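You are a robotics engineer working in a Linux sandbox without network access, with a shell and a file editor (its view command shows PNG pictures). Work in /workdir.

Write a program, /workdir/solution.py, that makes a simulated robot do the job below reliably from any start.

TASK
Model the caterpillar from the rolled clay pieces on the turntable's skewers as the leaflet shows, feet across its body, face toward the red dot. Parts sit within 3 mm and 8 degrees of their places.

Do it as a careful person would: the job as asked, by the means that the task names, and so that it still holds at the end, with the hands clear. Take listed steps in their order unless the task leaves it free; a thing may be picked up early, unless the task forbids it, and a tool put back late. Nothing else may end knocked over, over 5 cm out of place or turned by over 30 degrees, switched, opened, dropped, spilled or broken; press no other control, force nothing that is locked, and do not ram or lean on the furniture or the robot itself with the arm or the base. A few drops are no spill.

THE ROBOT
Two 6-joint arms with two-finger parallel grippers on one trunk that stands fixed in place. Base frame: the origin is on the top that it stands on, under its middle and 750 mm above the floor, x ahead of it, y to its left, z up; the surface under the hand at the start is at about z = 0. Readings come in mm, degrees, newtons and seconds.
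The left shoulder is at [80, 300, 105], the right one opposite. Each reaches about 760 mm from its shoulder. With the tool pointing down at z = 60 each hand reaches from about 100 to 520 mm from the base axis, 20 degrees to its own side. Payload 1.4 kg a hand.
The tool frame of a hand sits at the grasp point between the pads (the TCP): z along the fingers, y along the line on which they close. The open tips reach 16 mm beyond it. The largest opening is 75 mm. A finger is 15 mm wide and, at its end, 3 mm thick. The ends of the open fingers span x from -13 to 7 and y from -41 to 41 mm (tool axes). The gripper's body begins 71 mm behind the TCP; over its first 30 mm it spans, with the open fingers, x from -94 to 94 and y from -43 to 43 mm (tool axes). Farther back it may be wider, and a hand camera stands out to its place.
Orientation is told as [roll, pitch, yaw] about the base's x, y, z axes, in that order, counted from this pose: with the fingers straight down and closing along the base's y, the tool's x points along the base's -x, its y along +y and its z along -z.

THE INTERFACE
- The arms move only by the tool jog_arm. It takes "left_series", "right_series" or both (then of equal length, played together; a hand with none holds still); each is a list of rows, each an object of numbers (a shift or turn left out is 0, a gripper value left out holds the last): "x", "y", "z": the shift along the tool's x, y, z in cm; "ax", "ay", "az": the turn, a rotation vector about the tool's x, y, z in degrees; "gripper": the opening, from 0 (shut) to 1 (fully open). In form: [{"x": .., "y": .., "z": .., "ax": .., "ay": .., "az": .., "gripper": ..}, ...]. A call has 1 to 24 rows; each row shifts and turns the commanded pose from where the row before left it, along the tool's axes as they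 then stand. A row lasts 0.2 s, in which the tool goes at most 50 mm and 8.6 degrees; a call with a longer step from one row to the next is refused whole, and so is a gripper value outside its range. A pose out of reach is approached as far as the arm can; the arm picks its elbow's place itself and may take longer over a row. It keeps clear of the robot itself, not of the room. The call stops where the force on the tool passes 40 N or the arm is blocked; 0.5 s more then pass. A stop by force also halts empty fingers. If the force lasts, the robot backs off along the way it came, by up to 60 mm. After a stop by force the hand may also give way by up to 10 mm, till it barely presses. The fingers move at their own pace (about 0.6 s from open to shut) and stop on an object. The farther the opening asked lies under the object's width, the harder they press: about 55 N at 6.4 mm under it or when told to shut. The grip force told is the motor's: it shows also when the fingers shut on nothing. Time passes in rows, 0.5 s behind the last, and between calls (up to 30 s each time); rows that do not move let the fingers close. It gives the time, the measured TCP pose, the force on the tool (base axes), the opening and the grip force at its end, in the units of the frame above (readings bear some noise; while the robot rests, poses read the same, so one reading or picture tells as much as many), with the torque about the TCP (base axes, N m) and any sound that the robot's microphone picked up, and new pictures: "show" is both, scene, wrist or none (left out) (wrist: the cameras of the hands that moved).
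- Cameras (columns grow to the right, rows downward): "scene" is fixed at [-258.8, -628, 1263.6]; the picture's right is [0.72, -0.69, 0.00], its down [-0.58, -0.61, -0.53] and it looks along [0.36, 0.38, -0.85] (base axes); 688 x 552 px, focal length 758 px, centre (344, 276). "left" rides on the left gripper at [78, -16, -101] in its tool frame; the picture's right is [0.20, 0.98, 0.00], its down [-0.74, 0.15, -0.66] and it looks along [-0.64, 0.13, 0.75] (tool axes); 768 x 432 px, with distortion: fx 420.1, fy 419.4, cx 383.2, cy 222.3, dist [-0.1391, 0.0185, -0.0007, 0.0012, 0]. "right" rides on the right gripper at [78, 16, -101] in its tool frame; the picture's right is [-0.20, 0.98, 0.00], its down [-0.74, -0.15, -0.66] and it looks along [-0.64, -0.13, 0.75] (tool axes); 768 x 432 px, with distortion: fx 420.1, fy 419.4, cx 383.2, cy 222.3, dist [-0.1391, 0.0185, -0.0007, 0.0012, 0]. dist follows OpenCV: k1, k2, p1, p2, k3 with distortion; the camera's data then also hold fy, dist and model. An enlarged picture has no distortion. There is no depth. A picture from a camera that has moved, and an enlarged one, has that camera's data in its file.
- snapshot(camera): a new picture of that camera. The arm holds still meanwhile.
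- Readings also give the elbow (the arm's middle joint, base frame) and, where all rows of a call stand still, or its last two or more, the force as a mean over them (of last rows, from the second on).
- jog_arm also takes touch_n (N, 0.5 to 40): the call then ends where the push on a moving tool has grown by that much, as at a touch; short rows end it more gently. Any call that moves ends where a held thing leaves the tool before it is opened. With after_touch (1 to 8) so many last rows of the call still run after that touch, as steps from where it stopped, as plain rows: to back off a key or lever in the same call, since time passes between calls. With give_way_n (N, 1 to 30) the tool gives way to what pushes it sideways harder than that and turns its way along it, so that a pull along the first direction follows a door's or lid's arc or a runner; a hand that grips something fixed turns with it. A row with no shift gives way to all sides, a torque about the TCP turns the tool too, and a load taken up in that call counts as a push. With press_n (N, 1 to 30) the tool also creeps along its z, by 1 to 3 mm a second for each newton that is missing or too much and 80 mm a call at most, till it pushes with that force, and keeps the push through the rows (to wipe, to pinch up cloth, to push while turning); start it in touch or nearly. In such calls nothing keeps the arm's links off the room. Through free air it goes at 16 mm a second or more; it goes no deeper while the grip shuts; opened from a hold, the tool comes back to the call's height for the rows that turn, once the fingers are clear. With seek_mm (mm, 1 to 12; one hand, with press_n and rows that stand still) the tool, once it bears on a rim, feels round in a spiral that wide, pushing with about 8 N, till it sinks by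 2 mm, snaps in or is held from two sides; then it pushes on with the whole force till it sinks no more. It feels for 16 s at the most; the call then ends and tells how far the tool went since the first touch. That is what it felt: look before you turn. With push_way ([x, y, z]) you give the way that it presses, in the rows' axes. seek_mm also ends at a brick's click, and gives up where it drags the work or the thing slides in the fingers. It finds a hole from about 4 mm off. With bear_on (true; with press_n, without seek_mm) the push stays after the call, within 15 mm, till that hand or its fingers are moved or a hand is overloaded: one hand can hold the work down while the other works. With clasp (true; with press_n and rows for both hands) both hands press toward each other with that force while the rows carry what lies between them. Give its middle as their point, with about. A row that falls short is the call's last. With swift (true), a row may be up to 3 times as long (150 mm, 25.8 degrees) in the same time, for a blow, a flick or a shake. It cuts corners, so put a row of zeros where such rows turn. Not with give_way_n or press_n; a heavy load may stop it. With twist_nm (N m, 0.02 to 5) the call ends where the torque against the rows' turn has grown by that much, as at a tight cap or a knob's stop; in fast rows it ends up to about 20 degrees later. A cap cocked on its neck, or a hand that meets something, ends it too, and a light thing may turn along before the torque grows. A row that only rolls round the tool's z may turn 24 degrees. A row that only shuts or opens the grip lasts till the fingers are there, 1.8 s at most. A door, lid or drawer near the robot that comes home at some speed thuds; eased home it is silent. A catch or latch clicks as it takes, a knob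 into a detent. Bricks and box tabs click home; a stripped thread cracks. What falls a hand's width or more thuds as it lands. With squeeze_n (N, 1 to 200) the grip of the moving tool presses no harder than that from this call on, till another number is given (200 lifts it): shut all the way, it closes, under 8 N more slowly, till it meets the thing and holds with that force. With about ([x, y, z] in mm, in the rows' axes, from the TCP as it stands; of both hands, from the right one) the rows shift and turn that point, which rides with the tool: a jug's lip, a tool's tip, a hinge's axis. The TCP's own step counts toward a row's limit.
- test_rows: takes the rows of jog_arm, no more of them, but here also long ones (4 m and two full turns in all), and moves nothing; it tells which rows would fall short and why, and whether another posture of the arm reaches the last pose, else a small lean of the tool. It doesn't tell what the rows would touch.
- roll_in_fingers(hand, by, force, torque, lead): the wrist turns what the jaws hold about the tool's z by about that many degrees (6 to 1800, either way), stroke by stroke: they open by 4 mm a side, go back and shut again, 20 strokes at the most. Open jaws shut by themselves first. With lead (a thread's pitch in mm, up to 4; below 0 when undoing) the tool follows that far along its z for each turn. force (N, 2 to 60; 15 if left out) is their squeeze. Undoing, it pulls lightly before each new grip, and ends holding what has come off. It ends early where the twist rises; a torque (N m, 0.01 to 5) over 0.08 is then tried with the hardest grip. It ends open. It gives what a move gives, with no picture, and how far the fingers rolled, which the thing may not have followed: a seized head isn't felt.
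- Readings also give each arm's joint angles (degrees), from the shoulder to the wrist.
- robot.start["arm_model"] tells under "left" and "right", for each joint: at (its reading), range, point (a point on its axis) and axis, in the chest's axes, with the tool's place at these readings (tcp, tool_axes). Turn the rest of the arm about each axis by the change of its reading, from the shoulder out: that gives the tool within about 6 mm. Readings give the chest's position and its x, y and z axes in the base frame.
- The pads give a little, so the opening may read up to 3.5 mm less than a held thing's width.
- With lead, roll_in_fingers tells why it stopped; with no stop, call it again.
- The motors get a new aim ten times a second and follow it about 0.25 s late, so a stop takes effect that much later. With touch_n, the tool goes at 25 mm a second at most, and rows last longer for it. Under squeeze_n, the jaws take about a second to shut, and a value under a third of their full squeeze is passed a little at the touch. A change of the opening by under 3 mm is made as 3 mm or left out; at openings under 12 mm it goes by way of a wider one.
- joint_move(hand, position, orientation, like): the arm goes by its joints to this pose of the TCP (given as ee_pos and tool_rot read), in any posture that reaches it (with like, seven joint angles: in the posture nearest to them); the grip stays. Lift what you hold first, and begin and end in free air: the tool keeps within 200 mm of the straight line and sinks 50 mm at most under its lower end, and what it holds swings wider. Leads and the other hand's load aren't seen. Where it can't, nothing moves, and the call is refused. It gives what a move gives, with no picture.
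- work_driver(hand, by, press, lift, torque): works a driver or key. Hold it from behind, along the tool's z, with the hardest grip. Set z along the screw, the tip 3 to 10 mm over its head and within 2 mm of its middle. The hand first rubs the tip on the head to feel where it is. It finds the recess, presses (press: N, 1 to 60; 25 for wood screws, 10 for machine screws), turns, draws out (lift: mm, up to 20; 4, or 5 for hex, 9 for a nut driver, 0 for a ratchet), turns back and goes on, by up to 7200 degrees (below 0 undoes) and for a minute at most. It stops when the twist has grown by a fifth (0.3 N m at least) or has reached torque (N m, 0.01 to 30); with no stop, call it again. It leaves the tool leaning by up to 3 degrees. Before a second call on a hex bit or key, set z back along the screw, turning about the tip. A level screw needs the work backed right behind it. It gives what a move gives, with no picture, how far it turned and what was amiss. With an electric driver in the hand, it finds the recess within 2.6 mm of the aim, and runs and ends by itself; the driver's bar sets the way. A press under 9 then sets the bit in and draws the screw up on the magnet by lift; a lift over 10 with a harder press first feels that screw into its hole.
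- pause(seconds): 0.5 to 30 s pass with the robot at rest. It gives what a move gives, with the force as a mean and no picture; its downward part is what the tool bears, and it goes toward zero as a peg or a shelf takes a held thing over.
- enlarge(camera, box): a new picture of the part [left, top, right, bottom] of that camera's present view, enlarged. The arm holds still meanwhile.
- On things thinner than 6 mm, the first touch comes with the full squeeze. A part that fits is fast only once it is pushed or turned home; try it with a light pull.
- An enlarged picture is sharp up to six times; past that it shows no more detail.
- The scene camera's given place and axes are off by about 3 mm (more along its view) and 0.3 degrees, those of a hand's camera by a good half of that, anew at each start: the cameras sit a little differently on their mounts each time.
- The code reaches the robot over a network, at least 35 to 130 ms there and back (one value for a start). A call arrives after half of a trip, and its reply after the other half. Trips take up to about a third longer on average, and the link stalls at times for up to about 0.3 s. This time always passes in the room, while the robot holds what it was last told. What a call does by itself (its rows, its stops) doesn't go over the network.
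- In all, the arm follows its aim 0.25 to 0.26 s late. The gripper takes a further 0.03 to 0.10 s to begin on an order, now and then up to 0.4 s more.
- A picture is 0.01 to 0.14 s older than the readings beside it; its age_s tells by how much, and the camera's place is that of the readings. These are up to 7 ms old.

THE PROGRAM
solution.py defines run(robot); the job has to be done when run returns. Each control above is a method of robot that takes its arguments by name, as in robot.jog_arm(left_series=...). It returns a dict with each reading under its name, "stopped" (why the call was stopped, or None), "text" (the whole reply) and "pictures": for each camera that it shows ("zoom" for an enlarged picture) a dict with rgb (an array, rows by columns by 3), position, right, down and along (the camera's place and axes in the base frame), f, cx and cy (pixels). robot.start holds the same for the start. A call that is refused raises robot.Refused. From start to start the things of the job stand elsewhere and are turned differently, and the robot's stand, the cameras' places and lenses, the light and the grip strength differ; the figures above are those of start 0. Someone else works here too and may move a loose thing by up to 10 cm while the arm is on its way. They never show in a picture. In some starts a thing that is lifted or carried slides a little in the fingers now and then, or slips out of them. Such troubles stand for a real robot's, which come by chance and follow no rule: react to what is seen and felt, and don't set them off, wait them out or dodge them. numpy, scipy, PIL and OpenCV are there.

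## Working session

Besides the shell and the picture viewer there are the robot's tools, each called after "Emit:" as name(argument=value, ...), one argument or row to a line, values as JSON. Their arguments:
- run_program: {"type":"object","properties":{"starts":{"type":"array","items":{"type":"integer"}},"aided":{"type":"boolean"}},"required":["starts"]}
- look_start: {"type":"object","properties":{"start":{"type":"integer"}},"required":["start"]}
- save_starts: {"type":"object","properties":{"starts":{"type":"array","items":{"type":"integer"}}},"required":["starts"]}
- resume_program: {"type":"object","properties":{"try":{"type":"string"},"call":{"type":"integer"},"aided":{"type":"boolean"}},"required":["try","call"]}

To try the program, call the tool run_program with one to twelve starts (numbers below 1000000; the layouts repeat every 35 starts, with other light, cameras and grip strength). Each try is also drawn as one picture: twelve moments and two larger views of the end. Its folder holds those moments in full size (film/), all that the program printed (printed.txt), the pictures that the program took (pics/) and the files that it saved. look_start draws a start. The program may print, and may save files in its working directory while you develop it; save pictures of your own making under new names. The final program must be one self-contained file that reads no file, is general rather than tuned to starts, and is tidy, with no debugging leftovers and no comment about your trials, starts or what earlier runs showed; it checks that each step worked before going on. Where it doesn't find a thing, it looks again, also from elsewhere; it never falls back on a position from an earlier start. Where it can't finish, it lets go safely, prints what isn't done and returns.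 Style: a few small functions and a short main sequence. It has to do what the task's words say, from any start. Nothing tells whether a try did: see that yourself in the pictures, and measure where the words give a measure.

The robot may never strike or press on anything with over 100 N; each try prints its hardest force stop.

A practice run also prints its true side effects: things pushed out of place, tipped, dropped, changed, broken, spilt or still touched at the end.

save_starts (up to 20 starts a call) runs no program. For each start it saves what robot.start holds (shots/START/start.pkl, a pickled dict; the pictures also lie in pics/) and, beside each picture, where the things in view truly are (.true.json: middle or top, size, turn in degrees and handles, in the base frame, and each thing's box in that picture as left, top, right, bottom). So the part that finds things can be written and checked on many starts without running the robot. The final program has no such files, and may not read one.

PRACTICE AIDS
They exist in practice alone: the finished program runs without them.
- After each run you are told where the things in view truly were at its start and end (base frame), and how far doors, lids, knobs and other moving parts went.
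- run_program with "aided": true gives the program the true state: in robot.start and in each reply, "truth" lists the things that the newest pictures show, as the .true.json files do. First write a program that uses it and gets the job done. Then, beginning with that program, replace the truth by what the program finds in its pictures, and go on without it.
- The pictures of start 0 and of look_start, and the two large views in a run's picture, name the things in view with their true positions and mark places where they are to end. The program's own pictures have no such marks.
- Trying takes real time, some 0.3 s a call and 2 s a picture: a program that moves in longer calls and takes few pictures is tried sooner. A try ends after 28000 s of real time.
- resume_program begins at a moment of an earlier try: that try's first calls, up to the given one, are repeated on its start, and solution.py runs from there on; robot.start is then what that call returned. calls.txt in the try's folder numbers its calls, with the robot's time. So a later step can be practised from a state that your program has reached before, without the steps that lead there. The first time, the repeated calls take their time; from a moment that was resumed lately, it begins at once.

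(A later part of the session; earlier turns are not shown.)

```bash
cd /workdir && cat src/d_arm.py src/e_room.py
```

```text
# ---------------------------------------------------------------- the arms

class Trouble(Exception):
    """A step did not work out; looking again and another attempt may help."""


class OutOfReach(Trouble):
    """No posture was found for a step."""


class Stopped(Trouble):
    """A move ended early."""


# How far the readings may be off: the arm's base, its joints' zeros, their sag per N m, the camera's mount.
DOUBTS = np.r_[30, 30, 1.5, 0.5, 0.7, 5, 0.6, 0.6, 2, 2, 2, 0.02, 0.1, 0.3, 0.6, 5, 1.7, 1.7, 1.7, 0.17, 0.17, 0.17]
PLAY = np.array([0.6, 0.6, 0.4, 0.1, 0.1, 0.15])
CLEAR_RAY = unit(np.array([0, -0.27, 1]))  # the part of a hand camera's view that lies clear of the fingers


def camera_pose(shot):
    return pose(shot['position'], np.transpose([shot['right'], shot['down'], shot['along']]))


class Arm:
    """One arm, moved in true poses: it learns from the turntable's looks how its readings are off."""

    def __init__(self, robot, side):
        self.robot, self.side, self.reply = robot, side, robot.start
        self.lens = robot.start['pictures'][side]
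        self.given_mount = inv(self.reading()) @ camera_pose(self.lens)
        self.load = None
        self.forget()

    def forget(self):
        self.errors, self.doubt, self.cast = np.zeros(len(DOUBTS)), np.diag(DOUBTS ** 2), 0

    def reading(self):
        axes = Rotation.from_euler('xyz', self.reply[self.side + '_tool_rot'], degrees=True).as_matrix()
        return pose(self.reply[self.side + '_ee_pos'], axes) @ DOWN

    def width(self):
        return self.reply[self.side + '_gripper_width']

    def holds(self):
        return self.width() > 8

    def base(self):
        return BASES[self.side] @ twist(self.errors[..., :6])

    def mount(self):
        return self.given_mount @ twist(self.errors[..., 16:])

    def joint_errors(self, q):
        return np.insert(self.errors[..., 6:11] + self.errors[..., 11:16] * gravity_torques(q)[1:], 0, 0, -1)

    def joints(self):
        q = backward(BASES[self.side], self.reading())
        return q + self.joint_errors(q)

    def tool(self):
        return forward(self.base(), self.joints())

    def eye(self):
        return self.tool() @ self.mount()

    def room(self, q):
        return joint_room(q - np.r_[0, self.errors[6:11]])

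    def learn(self, fit, truth):
        """A Kalman step from a thing that was seen at fit.pose and stands at truth; False if that cannot be."""
        seen, start, count = inv(self.eye()) @ fit.pose, self.errors, len(DOUBTS)
        noise = np.linalg.inv(fit.certainty) + np.diag(PLAY ** 2)
        for _ in range(3):
            errors = self.errors
            self.errors = errors + np.vstack([np.zeros(count), np.eye(count) * 1e-3])
            misses = untwist(inv(truth) @ self.eye() @ seen)
            slopes = (misses[1:] - misses[0]).T / 1e-3
            miss = misses[0] + slopes @ (start - errors)
            spread = slopes @ self.doubt @ slopes.T + noise
            gain = self.doubt @ slopes.T @ np.linalg.inv(spread)
            self.errors = start - gain @ miss
        if miss @ np.linalg.solve(spread, miss) > 8 ** 2:
            self.errors = start
            return False
        self.doubt = self.doubt - gain @ slopes @ self.doubt
        return True

    def jog(self, rows, **options):
        try:
            self.reply = self.robot.jog_arm(**{self.side + '_series': rows}, **options)
        except self.robot.Refused as refusal:
            raise Trouble(f'the {self.side} arm refused: {refusal}') from refusal
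        if self.reply['stopped']:
            raise Stopped(f"the {self.side} arm stopped: {self.reply['stopped']}")

    def follow(self, path, step, **options):
        """Go through true joint angles that begin at the present ones."""
        poses = forward(BASES[self.side], np.array([q - self.joint_errors(q - self.joint_errors(q)) for q in path]))
        poses[0] = self.reading()
        steps = untwist(inv(poses[:-1]) @ poses[1:])
        time = np.r_[0, np.cumsum(np.maximum(norm(steps[:, :3]) / step, norm(steps[:, 3:]) / 7) + 1e-9)]
        index, share = np.divmod(np.interp(np.linspace(0, time[-1], int(time[-1]) + 2), time, range(len(poses))), 1)
        index = index.astype(int)
        poses = poses[index] @ twist(np.vstack([steps, np.zeros(6)])[index] * share[:, None])
        rows = [dict(zip(('x', 'y', 'z', 'ax', 'ay', 'az'), (row / [10, 10, 10, 1, 1, 1]).tolist()))
                for row in untwist(inv(poses[:-1]) @ poses[1:])]
        for first in range(0, len(rows), 24):
            self.jog(rows[first:first + 24], **options)

    def straight(self, goal, within=np.inf, step=15, **options):
        """Go in a straight line, then take up what the soft joints leave of the way."""
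        for attempt in range(6):
            start = self.tool()
            way = untwist(inv(start) @ goal)
            if attempt and norm(way[:3]) < within:
                return
            path = backward(self.base(), start @ twist(np.linspace(0, way, 2 + int(norm(way[:3]) / 10))))
            if self.room(path[-1]) < -2:
                raise OutOfReach(f'the {self.side} arm cannot reach there')
            self.follow(path, step, **options)

    def grip(self, width):
        self.jog([{'gripper': float(np.clip(width / 75, 0, 1))}], squeeze_n=5)

    def look(self, point=None, radius=40):
        """A picture of the whole view, or one enlarged to show so many mm round a point."""
        size = np.array(self.lens['rgb'].shape[1::-1])
        middle = half = size / 2
        if point is not None:
            seen = apply(inv(self.eye()), point)
            flat = seen[:2] / seen[2]
            middle = flat * np.polyval([*self.lens['dist'][1::-1], 1], flat @ flat) * self.lens['f']
            half = half * np.clip(radius * self.lens['f'] / seen[2] / half[1], 1 / 6, 1)
            middle = np.clip(middle + [self.lens['cx'], self.lens['cy']], half, size - half)
        box = np.r_[middle - half, middle + half].round().astype(int).tolist()
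        shot = self.robot.enlarge(camera=self.side, box=box)['pictures']['zoom']
        picture = Picture(shot, self.eye(), [(hand_shapes(self.width()), self.tool())], self.cast)
        return picture.behind(self.load.kind.solids, self.tool() @ self.load.pose) if self.load and point is None else picture


# ---------------------------------------------------------------- what stands where, and moving among it

TURNS = np.arange(0, 360, 15)
SLANTS = np.arange(-45, 46, 15)
PITCHES = np.arange(-180, 180, 10)
ATTITUDES = turn(Z, TURNS)[:, None, None] @ turn(X, SLANTS)[:, None] @ turn(Y, PITCHES) @ DOWN


def arm_beads(links):
    return np.concatenate([carry(links[2], chain((40, 0, 50), (245, 0, 60), 42, 5)),
                           carry(links[3], chain((0, 0, -74), (85, 0, -74), 36, 3))], -2)


def shoulder_beads(links):
    return np.concatenate([carry(links[0], chain((0, 0, -80), (10, 0, 0), 56, 3)),
                           carry(links[1], chain((0, 0, 60), (0, 0, 240), 40, 5))], -2)


def bead_gaps(a, b):
    return np.min([(norm(bead[:, None, :3] - b[..., :3]) - b[..., 3]).min(1) - bead[:, 3] for bead in a.swapaxes(0, 1)], 0)


def overlook(arm, yaw=70):
    """A high posture that looks down on the table; at this yaw it is out of the other arm's way."""
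    side = 1 if arm.side == 'left' else -1
    return np.array([yaw * side, 0, 65, 84, -30 * side, 110 * side], float)


class Room:
    def __init__(self, robot):
        self.arms = [Arm(robot, side) for side in BASES]
        self.turntable = self.board = self.leaflet = self.busy = None
        self.loose, self.unseen = [], []  # parts that lie about, and places that no picture has shown well
        self.built, self.doubted, self.faults = [], [], {}  # seats: filled, to be inspected, how often found askew

    def solids(self):
        mast = pose(np.mean([arm.base()[:3, 3] for arm in self.arms], 0) - [60, 0, 105])
        standing = [(TURNTABLE_SOLID, self.turntable), (BOARD_SOLID, self.board), (LEAFLET_SOLID, self.leaflet),
                    (WALL_SOLID, self.leaflet), *[(solid, mast) for solid in MAST_SOLIDS]]
        return [(solid, T) for solid, T in standing if T is not None]

    def floor(self, points):
        on_board = (abs(apply(inv(self.board), points)[..., :2]) < [160, 400]).all(-1)
        return np.where(norm(points[..., :2] - self.turntable[:2, 3]) < 112, TURNTABLE_TOP, BOARD_TOP * on_board)

    def model(self):
        """The shapes of the turntable with what is built on it."""
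        return TURNTABLE + [Shape(apply(part.pose, shape.points), 2.5) for part in self.built for shape in part.kind.solids]

    def built_parts(self, but=None):
        parts = [Part(seat.kind, self.turntable @ seat.pose) for seat in self.built]
        return [part for part in parts if but is None or gap(part.pose, but.pose)[0] > 8]

    def beads(self, arm, but):
        other = self.arms[arm is self.arms[0]]
        links = link_poses(other.base(), overlook(other))
        beads = [arm_beads(links), shoulder_beads(links), carry(links[-1] @ TOOL, HAND_BEADS)]
        beads += [carry(T, b) for T, b in [(self.board, HOLDER_BEADS), (self.turntable, SKEWER_BEADS)] if T is not None]
        return np.vstack(beads + [part.beads() for part in self.loose + self.built_parts(but) if part is not but])

    def in_sight(self, eye, points):
        """Which points neither the furniture, the model nor the robot hides."""
        beads = np.vstack([shoulder_beads(link_poses(arm.base(), arm.joints())) for arm in self.arms]
                          + [part.beads() for part in self.built_parts()])
        rays = unit(points - eye)[:, None]
        along = (rays * (beads[:, :3] - eye)).sum(-1).clip(0, norm(points - eye)[:, None])
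        hidden = [solid.hides(apply(inv(T), eye), apply(inv(T), points), -1) for solid, T in self.solids()]
        return ~np.any(hidden, 0) & (norm(eye + rays * along[..., None] - beads[:, :3]) > beads[:, 3]).all(1)

    def sees(self, picture, points):
        return picture.shows(points) & self.in_sight(picture.pose[:3, 3], points)

    def clearances(self, arm, q, width, but=None, load=None):
        """For each posture, the room left toward the large solids and toward the small things."""
        links = link_poses(arm.base(), q)
        tools, beads = links[-1] @ TOOL, self.beads(arm, but)
        hand = carry(tools, HAND_BEADS if load is None else np.vstack([HAND_BEADS, load.beads()]))
        limbs = np.concatenate([hand, arm_beads(links)], 1) + [0, 0, 0, 6]
        points = np.concatenate([limbs, carry(tools, hand_corners(width))], 1)
        large = np.min([points[..., 2]] + [solid.distance(apply(inv(T), points[..., :3])) for solid, T in self.solids()], 0)
        large = np.minimum((large - points[..., 3]).min(1), bead_gaps(hand, shoulder_beads(links)) - 10)
        seen = apply(inv(tools), beads[:, :3])
        small = (np.min([shape.distance(seen) for shape in hand_shapes(width)], 0) - beads[:, 3]).min(1)
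        return large, np.minimum(small, bead_gaps(limbs, beads))

    def costs(self, arm, tools, width, wanted, but=None, load=None):
        """How awkward the tool poses are: infinite out of reach or where anything is touched."""
        q = backward(arm.base(), tools)
        room = arm.room(q)
        costs, fine = np.full(room.shape, np.inf), (room > 2) & (tools[..., 2, 2] < 0.1)
        if fine.any():
            left = np.array(self.clearances(arm, q[fine], width, but, load)) / np.reshape(wanted, (-1, 1))
            tight = np.where(left > 0.1, 10 * (1 - left.clip(max=1)) ** 2, np.inf).sum(0)
            costs[fine] = tight + (1 - room[fine].clip(max=12) / 12) ** 2 * 3 + (1 - q[fine, 2].clip(max=50) / 50) * 6
        return costs

    def travel(self, arm, goal):
        """Go to joint angles by a short way that keeps well clear."""
        if self.busy not in (arm, None):
            self.travel(self.busy, overlook(self.busy))
        self.busy, start, count = arm, arm.joints(), 120
        shares = DICE.uniform([0, 0.6], [0.4, 1], (count, 2))[..., None]
        lifts = DICE.uniform([-8, -45, -30, -15, 0, 0], [8, 0, 20, 15, 0, 0], (count, 2, 6))
        vias = start + (goal - start) * shares + lifts * np.linspace(0, 1.2, count)[:, None, None]
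        vias = vias.clip(np.minimum(LOWEST + 6, np.minimum(start, goal)), np.maximum(HIGHEST - 6, np.maximum(start, goal)))
        paths = np.concatenate([np.linspace(start, vias[:, 0], 10, False), np.linspace(vias[:, 0], vias[:, 1], 24, False),
                                np.linspace(vias[:, 1], goal, 10)]).swapaxes(0, 1)
        for paths in (paths[:1], paths):
            left = np.min(self.clearances(arm, paths.reshape(-1, 6), arm.width(), load=arm.load), 0).reshape(len(paths), -1)
            if left.min() > 45:
                break
        tools = forward(arm.base(), paths)
        lengths = np.add(*gap(tools[:, :-1], tools[:, 1:]))
        best = np.argmin((lengths * (1 + 60 * (1 - left[:, 1:].clip(max=45) / 45) ** 3)).sum(1) + 3000 * (left[:, 1:].min(1) < 3))
        if left[best].min() < min(0, left[best, 0] - 1):
            raise OutOfReach(f'no free way for the {arm.side} arm')
        arm.follow(paths[best], 25 if arm.load else 35)

    def viewpoints(self, arm, point, distance, direction=Z):
        """Joint angles that show a point from that far, with their costs; best seen from the direction."""
        tools = ATTITUDES[:, :, abs(PITCHES) <= 60].reshape(-1, 4, 4)
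        eyes = tools @ arm.mount()
        rays = eyes[:, :3, :3] @ CLEAR_RAY
        tools = pose(point - distance * rays - eyes[:, :3, 3]) @ tools
        q = backward(arm.base(), tools)
        costs = self.costs(arm, tools, arm.width(), 45, load=arm.load) + 30 * ~self.in_sight(point, point - distance * rays)
        return q, costs + (angle(-rays, direction) / 13) ** 2 + abs(q - arm.joints()).max(1) / 60

    def view(self, point, distances, direction=Z):
        """Bring the camera that is best placed for it to one of the distances from a point; gives its arm."""
        options = [(costs.min() + rank + 3 * (arm is not self.busy), arm, q[costs.argmin()])
                   for arm in self.arms for rank, distance in enumerate(distances)
                   for q, costs in [self.viewpoints(arm, point, distance, direction)]]
        cost, arm, q = min(options, key=lambda option: option[0])
        if np.isinf(cost):
            raise OutOfReach(f'no view of {point.round()}')
        self.travel(arm, q)
        return arm
```

```bash
cd /workdir && cat src/f_find.py src/g_survey.py src/h_plan.py
```

```text
# ---------------------------------------------------------------- recognising parts

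SPOKES = np.float32(lathe([(1, 0)], count=12)[:, :2])


def rims(picture, centres, facings):
    """The pixels of some circles' middles, and their twelve spokes in pixels per mm."""
    u, middles = unit(np.cross(facings, [1e-3, 2e-3, 1])), picture.pixels(centres)
    axes = np.stack([picture.pixels(centres + way) - middles for way in (u, np.cross(facings, u))], -2)
    return np.float32(middles[..., None, :]), SPOKES @ np.float32(axes)


def rim_contrast(colours, middles, spokes, radii, band):
    change = norm(sample(colours, middles + spokes * (radii - band)) - sample(colours, middles + spokes * (radii + band)))
    return change / (change + 8)


def circle_scores(picture, colours, kind, poses):
    circles, count = kind.circles, len(kind.beads)
    centres, radii = apply(poses, circles[:, :3]), circles[:, 3]
    sights = unit(picture.pose[:3, 3] - centres)
    facings = np.concatenate([sights[:, :count], circles[count:, 4:] @ poses[:, :3, :3].swapaxes(1, 2)], 1)
    found = rim_contrast(colours, *rims(picture, centres, facings), np.float32(radii[:, None, None]), 1.2)
    found[:, count:] = np.minimum(found, np.roll(found, 6, -1))[:, count:]
    shown = (((facings * sights).sum(-1) - 0.25) * 3).clip(0, 1)
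    shown[:, 1:count] = norm(np.cross(np.diff(centres[:, :count], axis=1), sights[:, 1:count])) / norm(np.diff(circles[:count, :3], axis=0))
    return (found.mean(-1) - 0.4 + 0.15 * shown) * shown @ np.sqrt(radii)


def mark_swaps(kind, count):
    """Random turns that bring one of the part's marks to the place of another, or spin it on the spot."""
    ways = unit(np.vstack([Z, kind.circles[len(kind.beads):, :3]]))
    frames = turn(Z, np.degrees(np.arctan2(ways[:, 1], ways[:, 0]))) @ turn(Y, angle(ways, Z))
    return DICE.choice(frames, count) @ turn(Z, DICE.uniform(0, 360, count)) @ inv(DICE.choice(frames, count))


def likely_poses(picture, kind, guess, spread):
    """A few distinct poses at which the part's circles meet edges, found by breeding random ones."""
    colours = cv2.GaussianBlur(picture.lab, (0, 0), 0.4 * picture.scale(guess[:3, 3]))
    poses = guess @ twist(DICE.normal(0, spread, (2000, 6)))
    for generation in range(8):
        scores = circle_scores(picture, colours, kind, poses) - 0.02 * norm(untwist(inv(guess) @ poses) / spread) ** 2
        parents = []
        while len(parents) < 20 and len(poses):
            parents.append(poses[scores.argmax()])
            other = kind.difference(poses, parents[-1]) > 20
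            poses, scores = poses[other], scores[other]
        sizes = np.exp(DICE.uniform(np.log([0.15, 1.5]), np.log([3, 25]), (len(parents), 60, 2)))
        steps = DICE.normal(0, np.repeat(sizes, 3, -1))
        steps[:, 0] = 0
        poses = (np.array(parents)[:, None] @ twist(steps)).reshape(-1, 4, 4)
        if generation == 1:
            fresh = guess @ twist(DICE.normal(0, spread, (int(40 * spread[3]), 6)))
            poses = np.vstack([poses, pose(parents[0][:3, 3], fresh[:, :3, :3])])
        if generation in (3, 4):
            poses = np.vstack([poses, parents[0] @ mark_swaps(kind, int(20 * spread[3]))])
    return parents


def recognise(picture, kind, guess, spread):
    """The best fit of a part that lies within the spread (across and along its axis, tilt, spin) of the guess."""
    reaches = np.rint(picture.scale(guess[:3, 3]) * np.array([2.5, 1.6, 1, 0.8, 0.8])).clip(min=4)
    spread = np.repeat(spread, [2, 1, 2, 1])
    known = spread[3] < 40

    def refined(starts):
        return [Fit([picture], kind.shapes, guess if known else T, spread.clip(max=25), reaches, T) for T in starts]

    def merit(fit):
        return fit.score - 2 * (kind.difference(fit.pose, guess) / spread[5]) ** 2

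    best = max(refined(likely_poses(picture, kind, guess, spread)[:3 if known else 8]), key=merit)
    rivals = [pose(best.pose[:3, 3], guess[:3, :3]), slide(picture, kind.shapes, guess, 2 * reaches[0]), best.pose]
    if not known:
        rivals += [best.pose @ turn(Y, by) for by in (90, 180, 270)] + [best.pose @ turn(Z, 180)]
    return max([best] + refined(rivals), key=merit)


# ---------------------------------------------------------------- surveying the table

def whiteness(picture):
    return cv2.GaussianBlur(np.float32(picture.rgb.min(-1)) / 255, (0, 0), 2)


def woodiness(picture):
    return np.float32(np.exp(-(norm(picture.tints - WOOD) / 0.25) ** 2))


def locate(pictures, face, shade, middle, spread):
    """The level pose (x, y, z, yaw), within a spread round a middle, where a flat face most stands out by its shade."""
    corners = face.points[cv2.convexHull(np.float32(face.points[:, :2]), returnPoints=False)[:, 0]]
    rim = np.linspace(corners, np.roll(corners, 1, 0), 8, False).swapaxes(0, 1).reshape(-1, 3)
    rim, centre = rim[::len(rim) // 32], corners.mean(0)
    pairs = np.vstack([centre + (rim - centre) * (1 + side * band) for side in (-1, 1) for band in (0.03, 0.1, 0.25)])
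    shades = []
    for picture in pictures:
        height, width = picture.rgb.shape[:2]
        rays = picture.rays(grid(np.arange(0, height, 4), np.arange(0, width, 4))[:, ::-1])
        shown = np.uint8(picture.shows(picture.pose[:3, 3] + 250 * rays)).reshape(-1, (width + 3) // 4)
        shades.append(np.where(cv2.resize(cv2.erode(shown, None), (width, height)), shade(picture), np.nan))
    bounds = np.subtract(middle, spread), np.add(middle, spread)
    tried = DICE.uniform(*bounds, (2500, 4))
    for step in (30, 15, 8, 4, 2, 0):
        poses = pose(tried[:, :3]) @ turn(Z, tried[:, 3])
        seen = [sample(image, picture.pixels(apply(poses, pairs))) for picture, image in zip(pictures, shades)]
        order = np.argsort(-np.nansum(np.subtract(*np.split(np.array(seen), 2, -1)), (0, 2)))
        tried = DICE.normal(np.repeat(tried[order[:10]], 30, 0), step * np.array([1, 1, 0, 0.25])).clip(*bounds)
    return poses[order[0]]


def spot_turntable(room, picture):
    disc = locate([picture], TURNTABLE[0], whiteness, [375, -50, TURNTABLE_TOP, 0], [225, 450, 0, 0])
    disc = Fit([picture], TURNTABLE[:1], disc, [20, 4], (20, 12, 8, 5)).pose
    turned, dot = disc @ turn(Z, np.arange(0, 360, 3)), (TURNTABLE[1].points[::8] + 2 * DOT) / 3
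    redness = sample(picture.lab, picture.pixels(apply(turned, dot)))[..., 1].mean(1)
    return Fit([picture], room.model(), turned[redness.argmax()], [20, 6])


def find_turntable(room, arm):
    for yaw in (-35, -15, -55, 5, -75, 25):
        room.travel(arm, overlook(arm, yaw))
        fit = spot_turntable(room, arm.look())
        if fit.quality > 0.65 and fit.marks == 2 and fit.hits.sum() > 150:
            return fit
    raise Trouble(f'the {arm.side} camera finds no turntable')


def level(T):
    return pose([T[0, 3], T[1, 3], TURNTABLE_TOP]) @ turn(Z, np.degrees(np.arctan2(T[1, 0], T[0, 0])))


def varied_views(room, arm, count):
    """Postures that differ widely and show the turntable, in an order that keeps the way short."""
    options = [room.viewpoints(arm, apply(room.turntable, 20 * Z), distance) for distance in (270, 340, 410)]
    postures, costs = map(np.concatenate, zip(*options))
    postures, costs = postures[costs < costs.min() + 7], costs[costs < costs.min() + 7]
    chosen = [arm.joints()]
    for _ in range(count):
        novelty = np.min([norm((postures - q) * [1, 1, 1, 1.5, 1.2, 0.6]) for q in chosen], 0)
        chosen.append(postures[np.argmax(novelty - 4 * costs)])
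    del chosen[0]
    while chosen:
        yield chosen.pop(np.argmin([abs(q - arm.joints()).max() for q in chosen]))


def calibrate(room, arm):
    """Learn from views of the turntable how the arm's readings and its camera's colours are off."""
    arm.forget()
    fit = find_turntable(room, arm)
    if room.turntable is None:
        room.turntable = level(fit.pose)
        room.leaflet = pose(room.turntable[:3, 3] * [1, 1, 0] + 140 * X)  # to be kept clear of till it is found
    arm.learn(fit, room.turntable)
    wood, tints = apply(room.turntable, lathe([(140, BOARD_TOP - TURNTABLE_TOP)])), []
    for q in varied_views(room, arm, 8):
        room.travel(arm, q)
        picture = arm.look()
        fit = max((Fit([picture], room.model(), slide(picture, TURNTABLE, room.turntable, reach), [20, 6])
                   for reach in (15, 45)), key=lambda fit: fit.score)
        if fit.quality > 0.65 and arm.learn(fit, room.turntable):
            tints.append(sample(picture.tints, picture.pixels(wood[room.sees(picture, wood)])))
    if len(tints) < 6:
        raise Trouble(f'too few good views of the turntable for the {arm.side} arm')
    arm.cast = np.median(np.vstack(tints), 0) - WOOD


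def disc_scores(picture, kind, centres):
    """How much a round thing of the kind's size and tint shows at each of the centres."""
    scores, radius = np.zeros(len(centres)), 19 if kind is COLLAR else kind.beads[0, 3]
    slack = 0.08 + norm(kind.tint[:2]) / 6
    likely = norm(sample(picture.tints, picture.pixels(centres)) - kind.tint) < 0.2 + slack
    sights = unit(picture.pose[:3, 3] - centres[likely])
    middles, spokes = rims(picture, centres[likely], unit(sights + 5 * Z) if kind is COLLAR else sights)
    edge = np.sort(rim_contrast(picture.lab, middles, spokes, radius, 1.9), 1)[:, :8].mean(1)
    off_tint = np.sort(norm(sample(picture.tints, middles + spokes * 0.65 * radius) - kind.tint), 1)[:, 8]
    scores[likely] = edge - 2 * (off_tint - slack).clip(min=0) - 0.2 * off_tint
    return scores


def spot_parts(room, picture):
    eye, xs, ys = picture.pose[:3, 3], np.arange(0, 760, 2.0), np.arange(-800, 700, 2.0)
    floor, parts = grid(xs, ys, [0.0]), []
    pixels = picture.pixels(floor)
    in_view = (norm(floor - eye) < 700) & ((pixels > 0) & (pixels < picture.rgb.shape[1::-1])).all(1)
    floor[in_view, 2] = room.floor(floor[in_view])
    for kind in KINDS:
        centres, scores = floor + min(kind.foot, kind.beads[0, 3]) * Z, np.zeros(len(floor), np.float32)
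        scores[in_view] = disc_scores(picture, kind, centres[in_view]).clip(min=0)
        scores = scores.reshape(len(xs), -1)
        if kind is FEET:
            discs, toes = cv2.dilate(scores, None), np.rint(lathe([(8.75, 0)], count=36)[:18, :2]).astype(int)
            pairs = np.max([np.minimum(np.roll(discs, toe, (0, 1)), np.roll(discs, -toe, (0, 1))) for toe in toes], 0)
            scores = 0.7 * pairs + 0.5 * np.minimum(scores, 2 * pairs)
        peaks = np.flatnonzero((scores > 0.3) & (scores == cv2.dilate(scores, np.ones((9, 9)))))
        peaks = peaks[room.sees(picture, centres[peaks] + 3 * Z)
                      & (LEAFLET_SOLID.distance(apply(inv(room.leaflet), centres[peaks])) > 0.7 * kind.girth)
                      & (norm(np.cross(unit(centres[peaks] - eye), apply(room.turntable, DOT) - eye)) > 8)]
        parts += [Part(kind, pose(centres[i]), scores.flat[i] - norm(centres[i] - eye) / 5000) for i in peaks]
    return parts


def best_parts(room, parts):
    """The likeliest of some sightings: no two on one spot, and no doubtful ones beyond the number yet to be used."""
    held, kept = [arm.load for arm in room.arms if arm.load], []
    for part in sorted(parts, key=lambda part: -part.score):
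        needed = sum(seat.kind is part.kind for seat in SEATS) > sum(p.kind is part.kind for p in kept + held + room.built)
        if (needed or part.score > 0.52) and all(
                norm(part.pose[:2, 3] - other.pose[:2, 3]) > 0.6 * (part.kind.girth + other.kind.girth) for other in kept):
            kept.append(part)
    return kept


def notice(room, picture):
    """Bring the list of loose parts, and of places not yet seen, up to date with a picture."""
    eye, spotted = picture.pose[:3, 3], spot_parts(room, picture)

    def outdated(part):
        place = part.pose[:3, 3]
        if part.examined() and any(p.kind is part.kind and norm(p.pose[:2, 3] - place[:2]) < 8 for p in spotted):
            return False
        return (norm(eye - place) < 350 and angle(eye - place, Z) < 40
                and room.sees(picture, lathe([(part.kind.girth, 3)], place, 8)).all())

    room.loose = best_parts(room, [part for part in room.loose if not outdated(part)] + spotted)
    seen = np.all([room.sees(picture, room.unseen + way) for way in lathe([(25, 0)], count=4)], 0)
    room.unseen = room.unseen[~seen | (norm(room.unseen - eye) > 550)]


def place_furniture(room, pictures):
    """Find the board under the turntable and the leaflet behind it."""
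    flat, (x, y) = [9, 9, 0.01, 0.01, 0.01, 2], room.turntable[:2, 3]
    board = locate(pictures, BOARD[0], woodiness, [x, y, 0, 0], [110, 150, 0, 45])
    room.board = Fit(pictures, BOARD, board, flat, (12, 8, 6, 4)).pose
    pictures = [picture.behind([TURNTABLE_SOLID], room.turntable) for picture in pictures]
    leaflet = locate(pictures, LEAFLET[0], whiteness, [room.board[0, 3] + 220, y, 0, 0], [80, 150, 0, 15])
    room.leaflet = Fit(pictures, LEAFLET, leaflet, flat, (16, 12, 8, 6)).pose


def survey(room):
    """Find the turntable again, sweep both cameras over the table and note afresh what lies where."""
    seen, pictures = level(find_turntable(room, room.busy).pose), []
    if np.greater(gap(seen, room.turntable), (5, 2)).any():
        room.turntable = seen
    for arm in sorted(room.arms, key=lambda arm: arm is not room.busy):
        for yaw in (-70, -35, 0, 35, 70):
            room.travel(arm, overlook(arm, yaw))
            pictures.append(arm.look())
    place_furniture(room, pictures)
    room.loose, room.unseen = [], grid(np.arange(40, 700, 30), np.arange(-730, 560, 30), [20])
    room.unseen[:, 2] += room.floor(room.unseen).astype(int)
    for picture in pictures:
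        notice(room, picture)


def search(room):
    """Look closely at the next of the places that have not been seen well."""
    nearby = norm(room.unseen[:, None] - room.unseen) < 100
    point = room.unseen[np.argmax(nearby.sum(1) - norm(room.unseen - room.turntable[:3, 3]) / 15)]
    room.unseen = room.unseen[norm(room.unseen - point) > 50]
    with suppress(OutOfReach):
        notice(room, room.view(point, (300, 400)).look())


# ---------------------------------------------------------------- choosing grips and ways

OPEN, APPROACH, HOVER, DETOUR = 10, 45, 35, 25


def raised(T, by):
    return pose(by * Z) @ T


def withdrawn(tools, by=APPROACH):
    return tools @ pose(-by * Z)


def pinching(kind, tools):
    """The tool poses that bring their origins between the fingertips, toward the edge that is lower."""
    x = 1 - 3 * np.clip(2 * tools[..., 2, 0], -1, 1)
    return tools @ pose(-np.multiply.outer(x, X) - (16 - kind.tip_room) * Z)


def grip_widths(kind):
    """The width pinched at each of the grid's attitudes in a part's frame; infinite where the pads would not hold."""
    across = ATTITUDES[:, :, :1, :3, 1]
    widths = np.ceil(2 * abs(across @ kind.skin.T).max(-1))
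    firm = abs(across[..., 2]) * widths / 2 < max(min(kind.foot, kind.beads[0, 3]) - 6, 0.1)
    if kind is FEET:
        firm &= abs(across).max(-1) > 0.99
    if kind is HEAD:
        firm &= (abs(across @ unit(kind.circles[1:, :3]).T) < 0.9).all(-1)
    return np.broadcast_to(np.where(firm, widths, np.inf), ATTITUDES.shape[:3])


def way_costs(room, arm, stations, widths, but=None):
    """How awkward it is to pass through some tool poses with the fingers opened round these widths."""
    widths = np.broadcast_to(widths, stations[0].shape[:-2])
    costs = np.where(np.isfinite(widths), 0, np.inf)
    for tools in stations:
        for width in np.unique(widths[np.isfinite(costs)]):
            chosen = np.isfinite(costs) & (widths == width)
            costs[chosen] = np.maximum(costs[chosen], room.costs(arm, tools[chosen], width + OPEN, (3, 8), but))
    return costs


def seating_costs(room, arm, seat, tools, widths):
    """For the tool poses at a seat: their costs, and how far short of it the part is best let go."""
    eyes = (tools @ arm.mount())[..., :3, 3] - (room.turntable @ seat.pose)[:3, 3]
    sight = ((angle(eyes, Z) - 38) / (7 if seat.kind is FEELER else 14)) ** 2
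    widths = np.where(sight < 10, widths, np.inf)
    above = way_costs(room, arm, [raised(tools, seat.depth + HOVER), raised(tools, seat.depth)], widths)
    widths, heights = np.where(np.isfinite(above), widths, np.inf), np.minimum([2, 9, 18], seat.depth / 2)
    costs = np.array([way_costs(room, arm, [raised(tools, h), withdrawn(raised(tools, h))], widths) + h / 2 for h in heights])
    return np.maximum(above, costs.min(0)) + sight, heights[costs.argmin(0)]


def onward_costs(room, seat):
    """For each arm and each grip of the grid, the cost of bringing the part to its seat in that grip."""
    kind, onward = seat.kind, {}
    for arm in room.arms:
        tools = room.turntable @ seat.pose @ pinching(kind, ATTITUDES)
        costs = seating_costs(room, arm, seat, tools, grip_widths(kind))[0]
        spins = 360 // kind.period
        costs = np.tile(costs.reshape(spins, -1, *costs.shape[1:]).min(0), (spins, 1, 1))
        onward[arm] = np.mean([np.minimum(np.roll(costs, slip, -1), costs + 12) for slip in (-1, 0, 1)], 0)
    return onward


def any_grip(arms):
    return dict.fromkeys(arms, np.zeros(ATTITUDES.shape[:3]))


def with_detour(onward):
    """A grip that cannot seat the part still serves to set it down more upright, or within the other arm's reach."""
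    tilts = (angle(ATTITUDES[..., :3, 2], -Z) - 40).clip(min=0)
    return {arm: np.minimum(costs, DETOUR + tilts / 5) for arm, costs in onward.items()}


def best_grasp(room, part, onward):
    """The cost, arm, tool pose and pinched width of the best way to take a part."""
    tools, options = pinching(part.kind, part.pose @ ATTITUDES), []
    for arm, costs in onward.items():
        widths = np.where(np.isfinite(costs), grip_widths(part.kind), np.inf)
        costs = costs + way_costs(room, arm, [tools, withdrawn(tools), raised(tools, APPROACH)], widths, part)
        costs = costs + DICE.uniform(0, 0.5, costs.shape) + (arm is not room.busy)
        best = np.unravel_index(costs.argmin(), costs.shape)
        options.append((costs[best], arm, tools[best], widths[best]))
    return min(options, key=lambda option: option[0])


def best_seating(room, arm, seat):
    """The tool pose at which the load would sit on its seat and the height to let go at, or None."""
    tools = room.turntable @ seat.pose @ turn(Z, np.arange(0, 360, seat.kind.period)) @ inv(arm.load.pose)
    costs, heights = seating_costs(room, arm, seat, tools, arm.width())
    return (tools[costs.argmin()], heights[costs.argmin()]) if costs.min() < DETOUR + 10 else None


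def best_rest(room, arm, onward):
    """The tool pose for setting the load down on a free bit of the board, where it is then best taken again."""
    kind, beads = arm.load.kind, room.beads(arm, None)
    spots = apply(room.board, grid(np.arange(-115, 116, 10), np.arange(-350, 351, 10), [BOARD_TOP]))
    free = np.minimum((norm(spots[:, None] - beads[:, :3]) - beads[:, 3]).min(1), norm(spots - room.turntable[:3, 3]) - 118)
    taker = min(onward, key=lambda other: onward[other].min())
    far = np.max([norm(spots - other.base()[:3, 3]) for other in (arm, taker)], 0)
    costs = np.where(free > kind.radius + 12, (90 - free.clip(max=90)) / 10 + (far - 400).clip(min=0) / 25, np.inf)
    chosen = DICE.choice(np.argsort(costs)[:150], 4000)
    attitudes = DICE.choice(ATTITUDES[:, abs(SLANTS) <= 30][:, :, abs(PITCHES) <= 60].reshape(-1, 4, 4), 4000)
    poses = pose(axes=(attitudes @ arm.load.pose)[:, :3, :3])
    heights = kind.height(poses)
    poses[:, :3, 3] = spots[chosen] + np.outer(heights, Z)
    tools = poses @ inv(arm.load.pose)
    costs = (costs[chosen] + heights - heights.min() + angle(poses[:, :3, 2], Z) / 5
             + way_costs(room, arm, [raised(tools, 1), withdrawn(tools), raised(tools, APPROACH)], arm.width()))
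    if np.isinf(costs.min()):
        raise OutOfReach(f'no free place to set the {kind.name} down')
    best = min(np.argsort(costs)[:16], key=lambda i: costs[i] + min(
        best_grasp(room, Part(kind, settled(room, kind, poses[i])), onward)[0], DETOUR + 10))
    return raised(tools[best], 1)


def settled(room, kind, T):
    """A seen pose with what must hold for a part at rest; a spin that makes no odds brings its y axis level."""
    if kind is COLLAR and T[2, 2] < 0:
        T = T @ turn(X, 180)
    spin, tilt = np.degrees(np.arctan2(T[2, 1], T[2, 0])), angle(T[:3, 2], Z)
    T = T @ turn(Z, spin)
    if tilt < (50 if kind is BOBBLE else 6):
        T = T @ turn(Y, tilt)
    if kind.period > 15:
        T = T @ turn(Z, -spin)
    floors = np.array([0, BOARD_TOP, TURNTABLE_TOP]) - (T[2, 3] - kind.height(T))
    sink = floors[abs(floors).argmin()]
    return raised(T, sink * (abs(sink) < 3.5))
```

```bash
cd /workdir && cat src/i_task.py src/y_dev.py
```

```text
# ---------------------------------------------------------------- the steps

def is_sure(kind, fit):
    tilt_error = np.sqrt(np.diag(np.linalg.inv(fit.certainty)))[3:5].max()
    return kind in (BOBBLE, FEELER) or fit.marks > (kind is HEAD) and tilt_error < 5


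def examine(room, part):
    """Look closely at a sighted part, from more sides till it is sure which way it lies. None if it is not there."""
    kind, found = part.kind, []
    for bearing, slant in zip(DICE.uniform(0, 360) + np.array([0, 90, 210, 330]), (8, 50, 50, 50)):
        place = part.pose[:3, 3]
        arm = room.view(place, (200, 250, 320), apply(turn(Z, bearing) @ turn(Y, slant), Z))
        notice(room, arm.look())
        nearby = {norm(p.pose[:3, 3] - place): p for p in room.loose if p.kind is kind}
        part = nearby[min(nearby)] if min(nearby, default=np.inf) < 25 else part
        fit = recognise(arm.look(part.pose[:3, 3], kind.radius + 10), kind, pose(part.pose[:3, 3]), [4, 8, 100, 100])
        threaded = norm(apply(room.turntable, SKEWERS)[:, :2] - fit.pose[:2, 3]).min() < 5
        if fit.quality > 0.55 and not threaded:
            found = [Part(kind, settled(room, kind, fit.pose), 1 if is_sure(kind, fit) else 0.9)]
        if found[0].examined() if found else fit.quality < 0.4:
            break
    room.loose = best_parts(room, found + [other for other in room.loose if other is not part])
    return found[0] if found else None


def find(room, kind):
    """Examine the likeliest sighting of a kind; failing that, survey anew and then search the hidden places."""
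    for attempt in range(60):
        sightings = [part for part in room.loose if part.kind is kind]
        part = sightings and examine(room, max(sightings, key=lambda part: part.score + DICE.uniform(0, 0.1)))
        if part:
            return part
        if attempt == 0:
            survey(room)
        elif len(room.unseen):
            search(room)
        else:
            break
    raise Trouble(f'no {kind.name} is to be seen')


def look_again(room, arm, part, spread):
    """The pose of a part that should be near where it was; None if it is not."""
    picture = arm.look(part.pose[:3, 3], part.kind.radius + 10)
    for other in room.built_parts(part):
        picture = picture.behind(other.kind.solids, other.pose)
    fit = recognise(picture, part.kind, part.pose, spread)
    return fit.pose if fit.quality > 0.5 else None


def ease(arm, goal, within=1):
    """Go gently to a pose near things; True if the tool got there, or touched only just short of it."""
    for _ in range(2):
        with suppress(Stopped):
            arm.straight(goal, within, touch_n=10)
        if gap(arm.tool(), goal)[0] < 4:
            return True
    return False


def approach(room, part, onward):
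    """Bring open fingers before a part and see that it lies as planned; gives the arm, its goal and the part's width."""
    kind = part.kind
    for _ in range(3):
        cost, arm, tool, width = best_grasp(room, part, onward)
        if np.isinf(cost):
            raise OutOfReach(f'no way to take the {kind.name}')
        arm.grip(width + OPEN)
        room.travel(arm, backward(arm.base(), withdrawn(tool)))
        planned, seen = part.pose, look_again(room, arm, part, [3, 2, 25, 25] if kind is FEELER else [3, 2, 8, 8])
        if seen is None:
            break
        part.pose = seen if kind is not FEELER else settled(room, kind, seen)
        if gap(seen, planned)[0] < 6 and (kind.difference(seen, planned) < 8 or not part.examined()):
            return arm, pose(seen[:3, 3] - planned[:3, 3]) @ tool, width
    raise Trouble(f'the {kind.name} does not lie as it did')


def grasp(room, part, onward):
    arm, tool, width = approach(room, part, onward)
    arm.straight(withdrawn(tool, 20), 2)
    if ease(arm, tool):
        arm.grip(0)
        if abs(arm.width() + 1.5 - width) < 4:
            arm.load = Part(part.kind, inv(arm.tool()) @ part.pose)
            arm.load.pose[1, 3] = 0
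            return arm
    release(arm, width)
    raise Trouble(f'the fingers missed the {part.kind.name}')


def release(arm, width):
    arm.load = None
    arm.grip(width + OPEN)
    arm.straight(withdrawn(arm.tool()))


def measure_load(room, arm):
    """See how the part sits in the fingers; gives by how much that has changed."""
    kind, before = arm.load.kind, arm.load.pose
    seen = look_again(room, arm, Part(kind, arm.tool() @ before), [3, 3, 12, 12]) if arm.holds() else None
    if seen is None:
        raise Trouble(f'the {kind.name} has slipped')
    arm.load.pose = inv(arm.tool()) @ seen
    return gap(arm.load.pose, before)[0], kind.difference(arm.load.pose, before)


def set_down(room, arm, onward):
    tool = best_rest(room, arm, onward)
    room.travel(arm, backward(arm.base(), raised(tool, APPROACH)))
    ease(arm, tool)
    room.loose.append(Part(arm.load.kind, pose((arm.tool() @ arm.load.pose)[:3, 3]), 0.9))
    release(arm, arm.width())


def fetch(room, seat):
    """Take up a part in a grip that can seat it, setting it down and taking it anew till it is so."""
    for _ in range(7):
        part, onward = find(room, seat.kind), onward_costs(room, seat)
        arm = grasp(room, part, with_detour(onward) if part.examined() else any_grip(room.arms))
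        room.loose.remove(part)
        arm.straight(raised(arm.tool(), APPROACH))
        measure_load(room, arm)
        if part.examined() and best_seating(room, arm, seat):
            return arm
        set_down(room, arm, onward)
    raise Trouble(f'no grip serves to seat the {seat.kind.name}')


def sight_turntable(room, arm):
    """Where the turntable stands as this camera sees it from here."""
    fit = Fit([arm.look()], room.model(), room.turntable, [2.5, 0.6], (10, 6, 4, 3))
    if fit.quality < 0.55:
        raise Trouble('the turntable is not where it was')
    return fit.pose


def sight_seat(room, arm, seat):
    """The seat's pose as the camera sees it from here: a feeler goes by the head, all else by the turntable."""
    turntable = sight_turntable(room, arm)
    if seat.kind is not FEELER:
        return turntable @ seat.pose
    head = turntable @ HEAD_SEAT.pose
    picture = arm.look(head[:3, 3], 36)
    if arm.load:
        picture = picture.behind(FEELER.solids, arm.tool() @ arm.load.pose)
    fit = recognise(picture, HEAD, head, [1.5, 1.5, 2, 5])
    if fit.quality < 0.5:
        raise Trouble('the head cannot be made out')
    return pose((fit.pose @ inv(HEAD_SEAT.pose) @ seat.pose)[:3, 3], turntable[:3, :3])


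def tool_for(arm, goal):
    """The tool pose that brings the load to a goal with the least turn."""
    period = arm.load.kind.period
    tools = goal @ turn(Z, np.arange(0, 360, period if period > 15 else 1)) @ inv(arm.load.pose)
    return tools[gap(tools, arm.tool())[1].argmin()]


def thread_on(room, arm, seat):
    """Line the load up over its seat, see that it threads on, lower it and let go."""
    tool, height = best_seating(room, arm, seat)
    room.travel(arm, backward(arm.base(), raised(tool, seat.depth + HOVER)))
    for _ in range(4):
        measure_load(room, arm)
        goal = sight_seat(room, arm, seat) @ seat.lean
        arm.straight(raised(tool_for(arm, goal), seat.depth + 8), 1.5)
        measure_load(room, arm)
        tool, entered = tool_for(arm, goal), max(seat.depth - 8, height)
        arm.straight(raised(tool, seat.depth + 3), 0.7)
        if ease(arm, raised(tool, entered), 1.5) and np.less(measure_load(room, arm), (3, 10)).all():
            for above in np.linspace(entered, height, 2 + int(seat.depth / 20))[1:]:
                ease(arm, raised(tool, above), 0.9 if seat.lean[0, 2] else 2)
            room.built.append(seat)
            return release(arm, arm.width())
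        arm.straight(raised(tool, seat.depth + HOVER))
    raise Trouble(f'the {seat.kind.name} does not thread on')


def inspect(room, seat):
    """The part that is on a seat, if any, and whether it sits true."""
    kind = seat.kind
    arm = room.view((room.turntable @ seat.pose)[:3, 3], (200, 250, 320), 1.2 * Z - room.turntable[:3, 1])
    goal = sight_seat(room, arm, seat)
    spread = [2.5, 1.5, 6, 6] if kind is FEELER else [1, 4, 4, 30]
    seen = look_again(room, arm, Part(kind, goal), spread)
    if seen is None or norm((seen - goal)[:2, 3]) > 7 or angle(seen[:3, 2], Z) > 25:
        return None, False
    true = (norm((seen - goal)[:2, 3]) < 2.6 and (seen - goal)[2, 3] < 2.5
            and (kind.period == 15 or kind.difference(seen, goal) < 5))
    return Part(kind, seen), true


def straighten(room, seat, part):
    """Take hold of a part on its seat, and turn or press it home."""
    arm = grasp(room, part, any_grip(room.arms))
    try:
        measure_load(room, arm)
        ease(arm, raised(tool_for(arm, sight_seat(room, arm, seat) @ seat.lean), 0.5), 0.8)
    finally:
        release(arm, arm.width())


def doubt(room, seat, within=65):
    """Have a seat inspected next, and then those so near it whose parts can turn or lean."""
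    near = [other for other in room.built if other.kind in (FEET, HEAD, FEELER) and gap(other.pose, seat.pose)[0] < within]
    room.doubted = list(dict.fromkeys([seat] + near + room.doubted))


def put_on(room, seat):
    thread_on(room, fetch(room, seat), seat)
    doubt(room, seat)


def verify(room, seat):
    """Note whether a seat's part is on it, and set it right if need be. A part once seen on a skewer stays there."""
    covered = seat.kind is FEET and SEATS[SEATS.index(seat) + 4] in room.built
    part, true = (None, False) if covered else inspect(room, seat)
    room.doubted.remove(seat)
    if part:
        room.faults[seat] = 0 if true else room.faults.get(seat, 0) + 1
    stays = part or seat in room.faults and seat.kind is not FEELER
    room.built = [other for other in room.built if other is not seat] + [seat] * bool(stays)
    if part and 0 < room.faults[seat] < 6:
        doubt(room, seat)
        straighten(room, seat, part)


def back_off(arm):
    """Rise straight up, as far as the arm can, to above the skewers."""
    for height in (240, 200, 160, 120, 80):
        with suppress(OutOfReach):
            return arm.straight(raised(arm.tool(), max(height - arm.tool()[2, 3], 10)))


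def recover(room):
    """Get clear, find out what has moved, and empty the hand."""
    back_off(room.busy)
    for arm in room.arms:
        if arm.load:
            arm.grip(0)
            arm.load = arm.load if arm.holds() else None
    survey(room)
    for arm in room.arms:
        if arm.load:
            set_down(room, arm, any_grip([arm]))


def prepare(room):
    """Calibrate both arms on the turntable and survey the table; begin anew if things move meanwhile."""
    for _ in range(5):
        try:
            room.turntable = None
            for arm in room.arms:
                room.travel(arm, overlook(arm))
            for arm in room.arms:
                calibrate(room, arm)
            if not room.arms[0].learn(find_turntable(room, room.arms[0]), room.turntable):
                raise Trouble('the turntable was moved')
            survey(room)
            return True
        except Trouble as trouble:
            print(f'{trouble}; looking again')
    return False


def build(room):
    """Put on the parts in their order and inspect them; after any trouble, look round and go on."""
    troubles = recoveries = 0
    for _ in range(200):
        todo = room.doubted + [seat for seat in SEATS if seat not in room.built]
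        if not todo or troubles > 15:
            return
        try:
            if recoveries < troubles:
                recover(room)
                recoveries = troubles
            (verify if room.doubted else put_on)(room, todo[0])
        except Trouble as trouble:
            print(f'{trouble}; looking again')
            doubt(room, todo[0], np.inf)
            troubles += 1


def withdraw(room):
    """Set down what a hand still holds, and get the arms out of the way."""
    for _ in range(3):
        with suppress(Trouble):
            if any(arm.load for arm in room.arms):
                recover(room)
            return room.travel(room.busy, overlook(room.busy))


def report(room):
    missing = [seat.kind.name for seat in SEATS if seat not in room.built]
    askew = [seat.kind.name for seat in room.built if room.faults.get(seat, 1)]
    print(f'Not done. Missing: {missing}. Not seen to sit true: {askew}.' if missing or askew else 'The caterpillar is done.')


def run(robot):
    room = Room(robot)
    if prepare(room):
        build(room)
    withdraw(room)
    report(room)

import resource,pickle,time,sys,traceback
np.set_printoptions(precision=1,suppress=True,linewidth=200)
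LOG=[];DEV={'t':0,'calls':0,'room':None,'truth':None}
NAMES={'pair of clay feet':FEET,'grey clay ball':GREY,'red clay ball':RED,'cream clay ball':CREAM,'brown clay ball':BROWN,'yellow clay bobble':BOBBLE,'blue clay collar':COLLAR,'green clay head':HEAD,'red clay feeler':FEELER}
_file=open('dev.txt','w')
def note(*a): print(f"[{DEV['calls']} t{DEV['t']:.0f} v{len(LOG)-1}]",*a,file=_file,flush=True)
class Spy:
    def __init__(s,robot): s.robot=robot;s.start=robot.start;s.Refused=robot.Refused
    def __getattr__(s,name):
        def call(**k):
            r=getattr(s.robot,name)(**k);DEV['calls']+=1;DEV['t']=r.get('t',DEV['t'])
            if r.get('pictures'): DEV['truth']=r.get('truth')
            if r.get('stopped'): note('STOP',r['stopped'])
            if 'sound' in r.get('text','').lower(): note('SOUND',[l for l in r['text'].split('\n') if 'sound' in l.lower()])
            return r
        return call
_look=Arm.look
def look(arm,point=None,radius=40):
    pic=_look(arm,point,radius);fr=sys._getframe(1);tag=fr.f_code.co_name
    if tag=='look_again': tag=fr.f_back.f_code.co_name
    f=f'v{len(LOG):03d}_{tag}.jpg';room=DEV['room']
    LOG.append(dict(file=f,tag=tag,f=pic.f,cx=pic.centre[0],cy=pic.centre[1],eye=pic.pose,tool=arm.tool(),width=arm.width(),side=arm.side,truth=DEV['truth'],reading=arm.reading(),point=point,cast=arm.cast,call=DEV['calls'],
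        load=arm.load and (arm.load.kind.name,arm.load.pose.copy()),turntable=room.turntable,board=room.board,leaflet=room.leaflet,built=len(room.built),loose=[(p.kind.name,p.pose,p.score) for p in room.loose],errors=[a.errors for a in room.arms],fits=[]))
    cv2.imwrite(f,pic.rgb[:,:,::-1],[cv2.IMWRITE_JPEG_QUALITY,97,cv2.IMWRITE_JPEG_SAMPLING_FACTOR,cv2.IMWRITE_JPEG_SAMPLING_FACTOR_444])
    if len(LOG)%10==0: pickle.dump(LOG,open('log.pkl','wb'))
    return pic
Arm.look=look
_init=Room.__init__
def init(s,robot): _init(s,robot);DEV['room']=s
Room.__init__=init
_recognise=recognise
def recognise(picture,kind,guess,spread):
    fit=_recognise(picture,kind,guess,spread);LOG[-1]['fits'].append((kind.name,guess,spread,fit.pose,fit.quality,fit.marks))
    T=[t for t in DEV['truth'] or [] if NAMES.get(t['name']) is kind];t=min(T,key=lambda t:norm(t['centre']-fit.pose[:3,3]),default=None)
    note('  ',LOG[-1]['tag'],kind.name,f'q{fit.quality:.2f} m{fit.marks} at',fit.pose[:3,3],f'tilt {angle(fit.pose[:3,2],Z):.0f} moved',(fit.pose-guess)[:3,3],f'{kind.difference(fit.pose,guess):.1f}',*(('true',t['centre'],t['tilt'],t['yaw']) if t else ()))
    return fit
_straight=Arm.straight
def straight(arm,goal,within=np.inf,**k):
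    n=DEV['calls']
    try: return _straight(arm,goal,within,**k)
    finally:
        if within<100: note('      straight',within,DEV['calls']-n,'err',(arm.tool()-goal)[:3,3],f'{gap(arm.tool(),goal)[1]:.1f}deg F',np.array(arm.reply[arm.side+'_wrist_force']),arm.width())
Arm.straight=straight
def spy(name,show):
    f=globals()[name]
    def g(*a,**k):
        try: r=f(*a,**k)
        except Trouble as e: note(name,'TROUBLE',type(e).__name__,e,[f.name for f in traceback.extract_tb(e.__traceback__) if f.name!='g']);raise
        s=show(r,*a)
        if s: note(name,*s)
        return r
    globals()[name]=g
def att(T): return f'pitch {np.degrees(np.arcsin(T[2,0])):.0f} slant {np.degrees(np.arcsin(T[2,1])):.0f}'
spy('best_grasp',lambda r,room,part,on:sys._getframe(2).f_code.co_name=='approach' and (part.kind.name,f'{r[0]:.1f}',r[1].side,att(r[2]),r[3]))
spy('best_seating',lambda r,*a:(att(r[0]),r[1]) if r else ('none',))
spy('best_rest',lambda r,room,arm,on:(r[:3,3],att(r),f'tilt {angle((r@arm.load.pose)[:3,2],Z):.0f}'))
spy('sight_turntable',lambda r,room,arm:(untwist(inv(room.turntable)@r),))
spy('calibrate',lambda r,room,arm:(arm.side,arm.errors,arm.cast*100))
spy('survey',lambda r,room:(len(room.loose),*[f'{p.kind.name[:5]} {p.score:.2f} {p.pose[:2,3].astype(int)}' for p in room.loose]))
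spy('inspect',lambda r,room,seat:(seat.kind.name,r[1],(untwist(inv(DEV['goal'])@r[0].pose)) if r[0] else None))
spy('sight_seat',lambda r,*a:DEV.update(goal=r))
spy('put_on',lambda r,room,seat:(seat.kind.name,'DONE',f'cpu {time.process_time():.0f} rss {resource.getrusage(0).ru_maxrss//1024}'))
for _n in ('recover','verify'): spy(_n,lambda *a:None)
for _n in ('straighten','search'): spy(_n,lambda *a:('done',))
_run=run
def run(robot):
    pickle.dump(robot.start,open('start.pkl','wb'))
    try: _run(Spy(robot))
    except Exception: note(traceback.format_exc());print(traceback.format_exc()[-600:])
    pickle.dump(LOG,open('log.pkl','wb'));print('built',len(DEV['room'].built),'t',DEV['t'],'calls',DEV['calls'],'pics',len(LOG))
def resumed(robot,run,index):
    import glob,os
    run=glob.glob(f'/workdir/runs/{run}')[0];L=pickle.load(open(run+'/log.pkl','rb'));e=L[index]
    class R: start=pickle.load(open(run+'/start.pkl' if os.path.exists(run+'/start.pkl') else f"/workdir/shots/{run.split('start')[1]}/start.pkl",'rb'))
    room=Room(R);K={k.name:k for k in KINDS};spy=Spy(robot)
    room.turntable,room.board,room.leaflet=e['turntable'],e['board'],e['leaflet'];room.built=SEATS[:e['built']];room.faults=dict.fromkeys(room.built,0)
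    room.loose=[Part(K[k],T,s) for k,T,s in e['loose']];room.unseen=np.zeros((0,3))
    for a,er in zip(room.arms,e['errors']):
        a.errors,a.robot,a.reply=er,spy,robot.start;a.cast=[x['cast'] for x in L if x['side']==a.side][-1]
        if a.side==e['side']: room.busy=a;a.load=e['load'] and Part(K[e['load'][0]],e['load'][1])
    return room
def truth(name,near):
    return min([t for t in DEV['truth'] if name in t['name']],key=lambda t:norm(np.subtract(t['centre'],near)))
```

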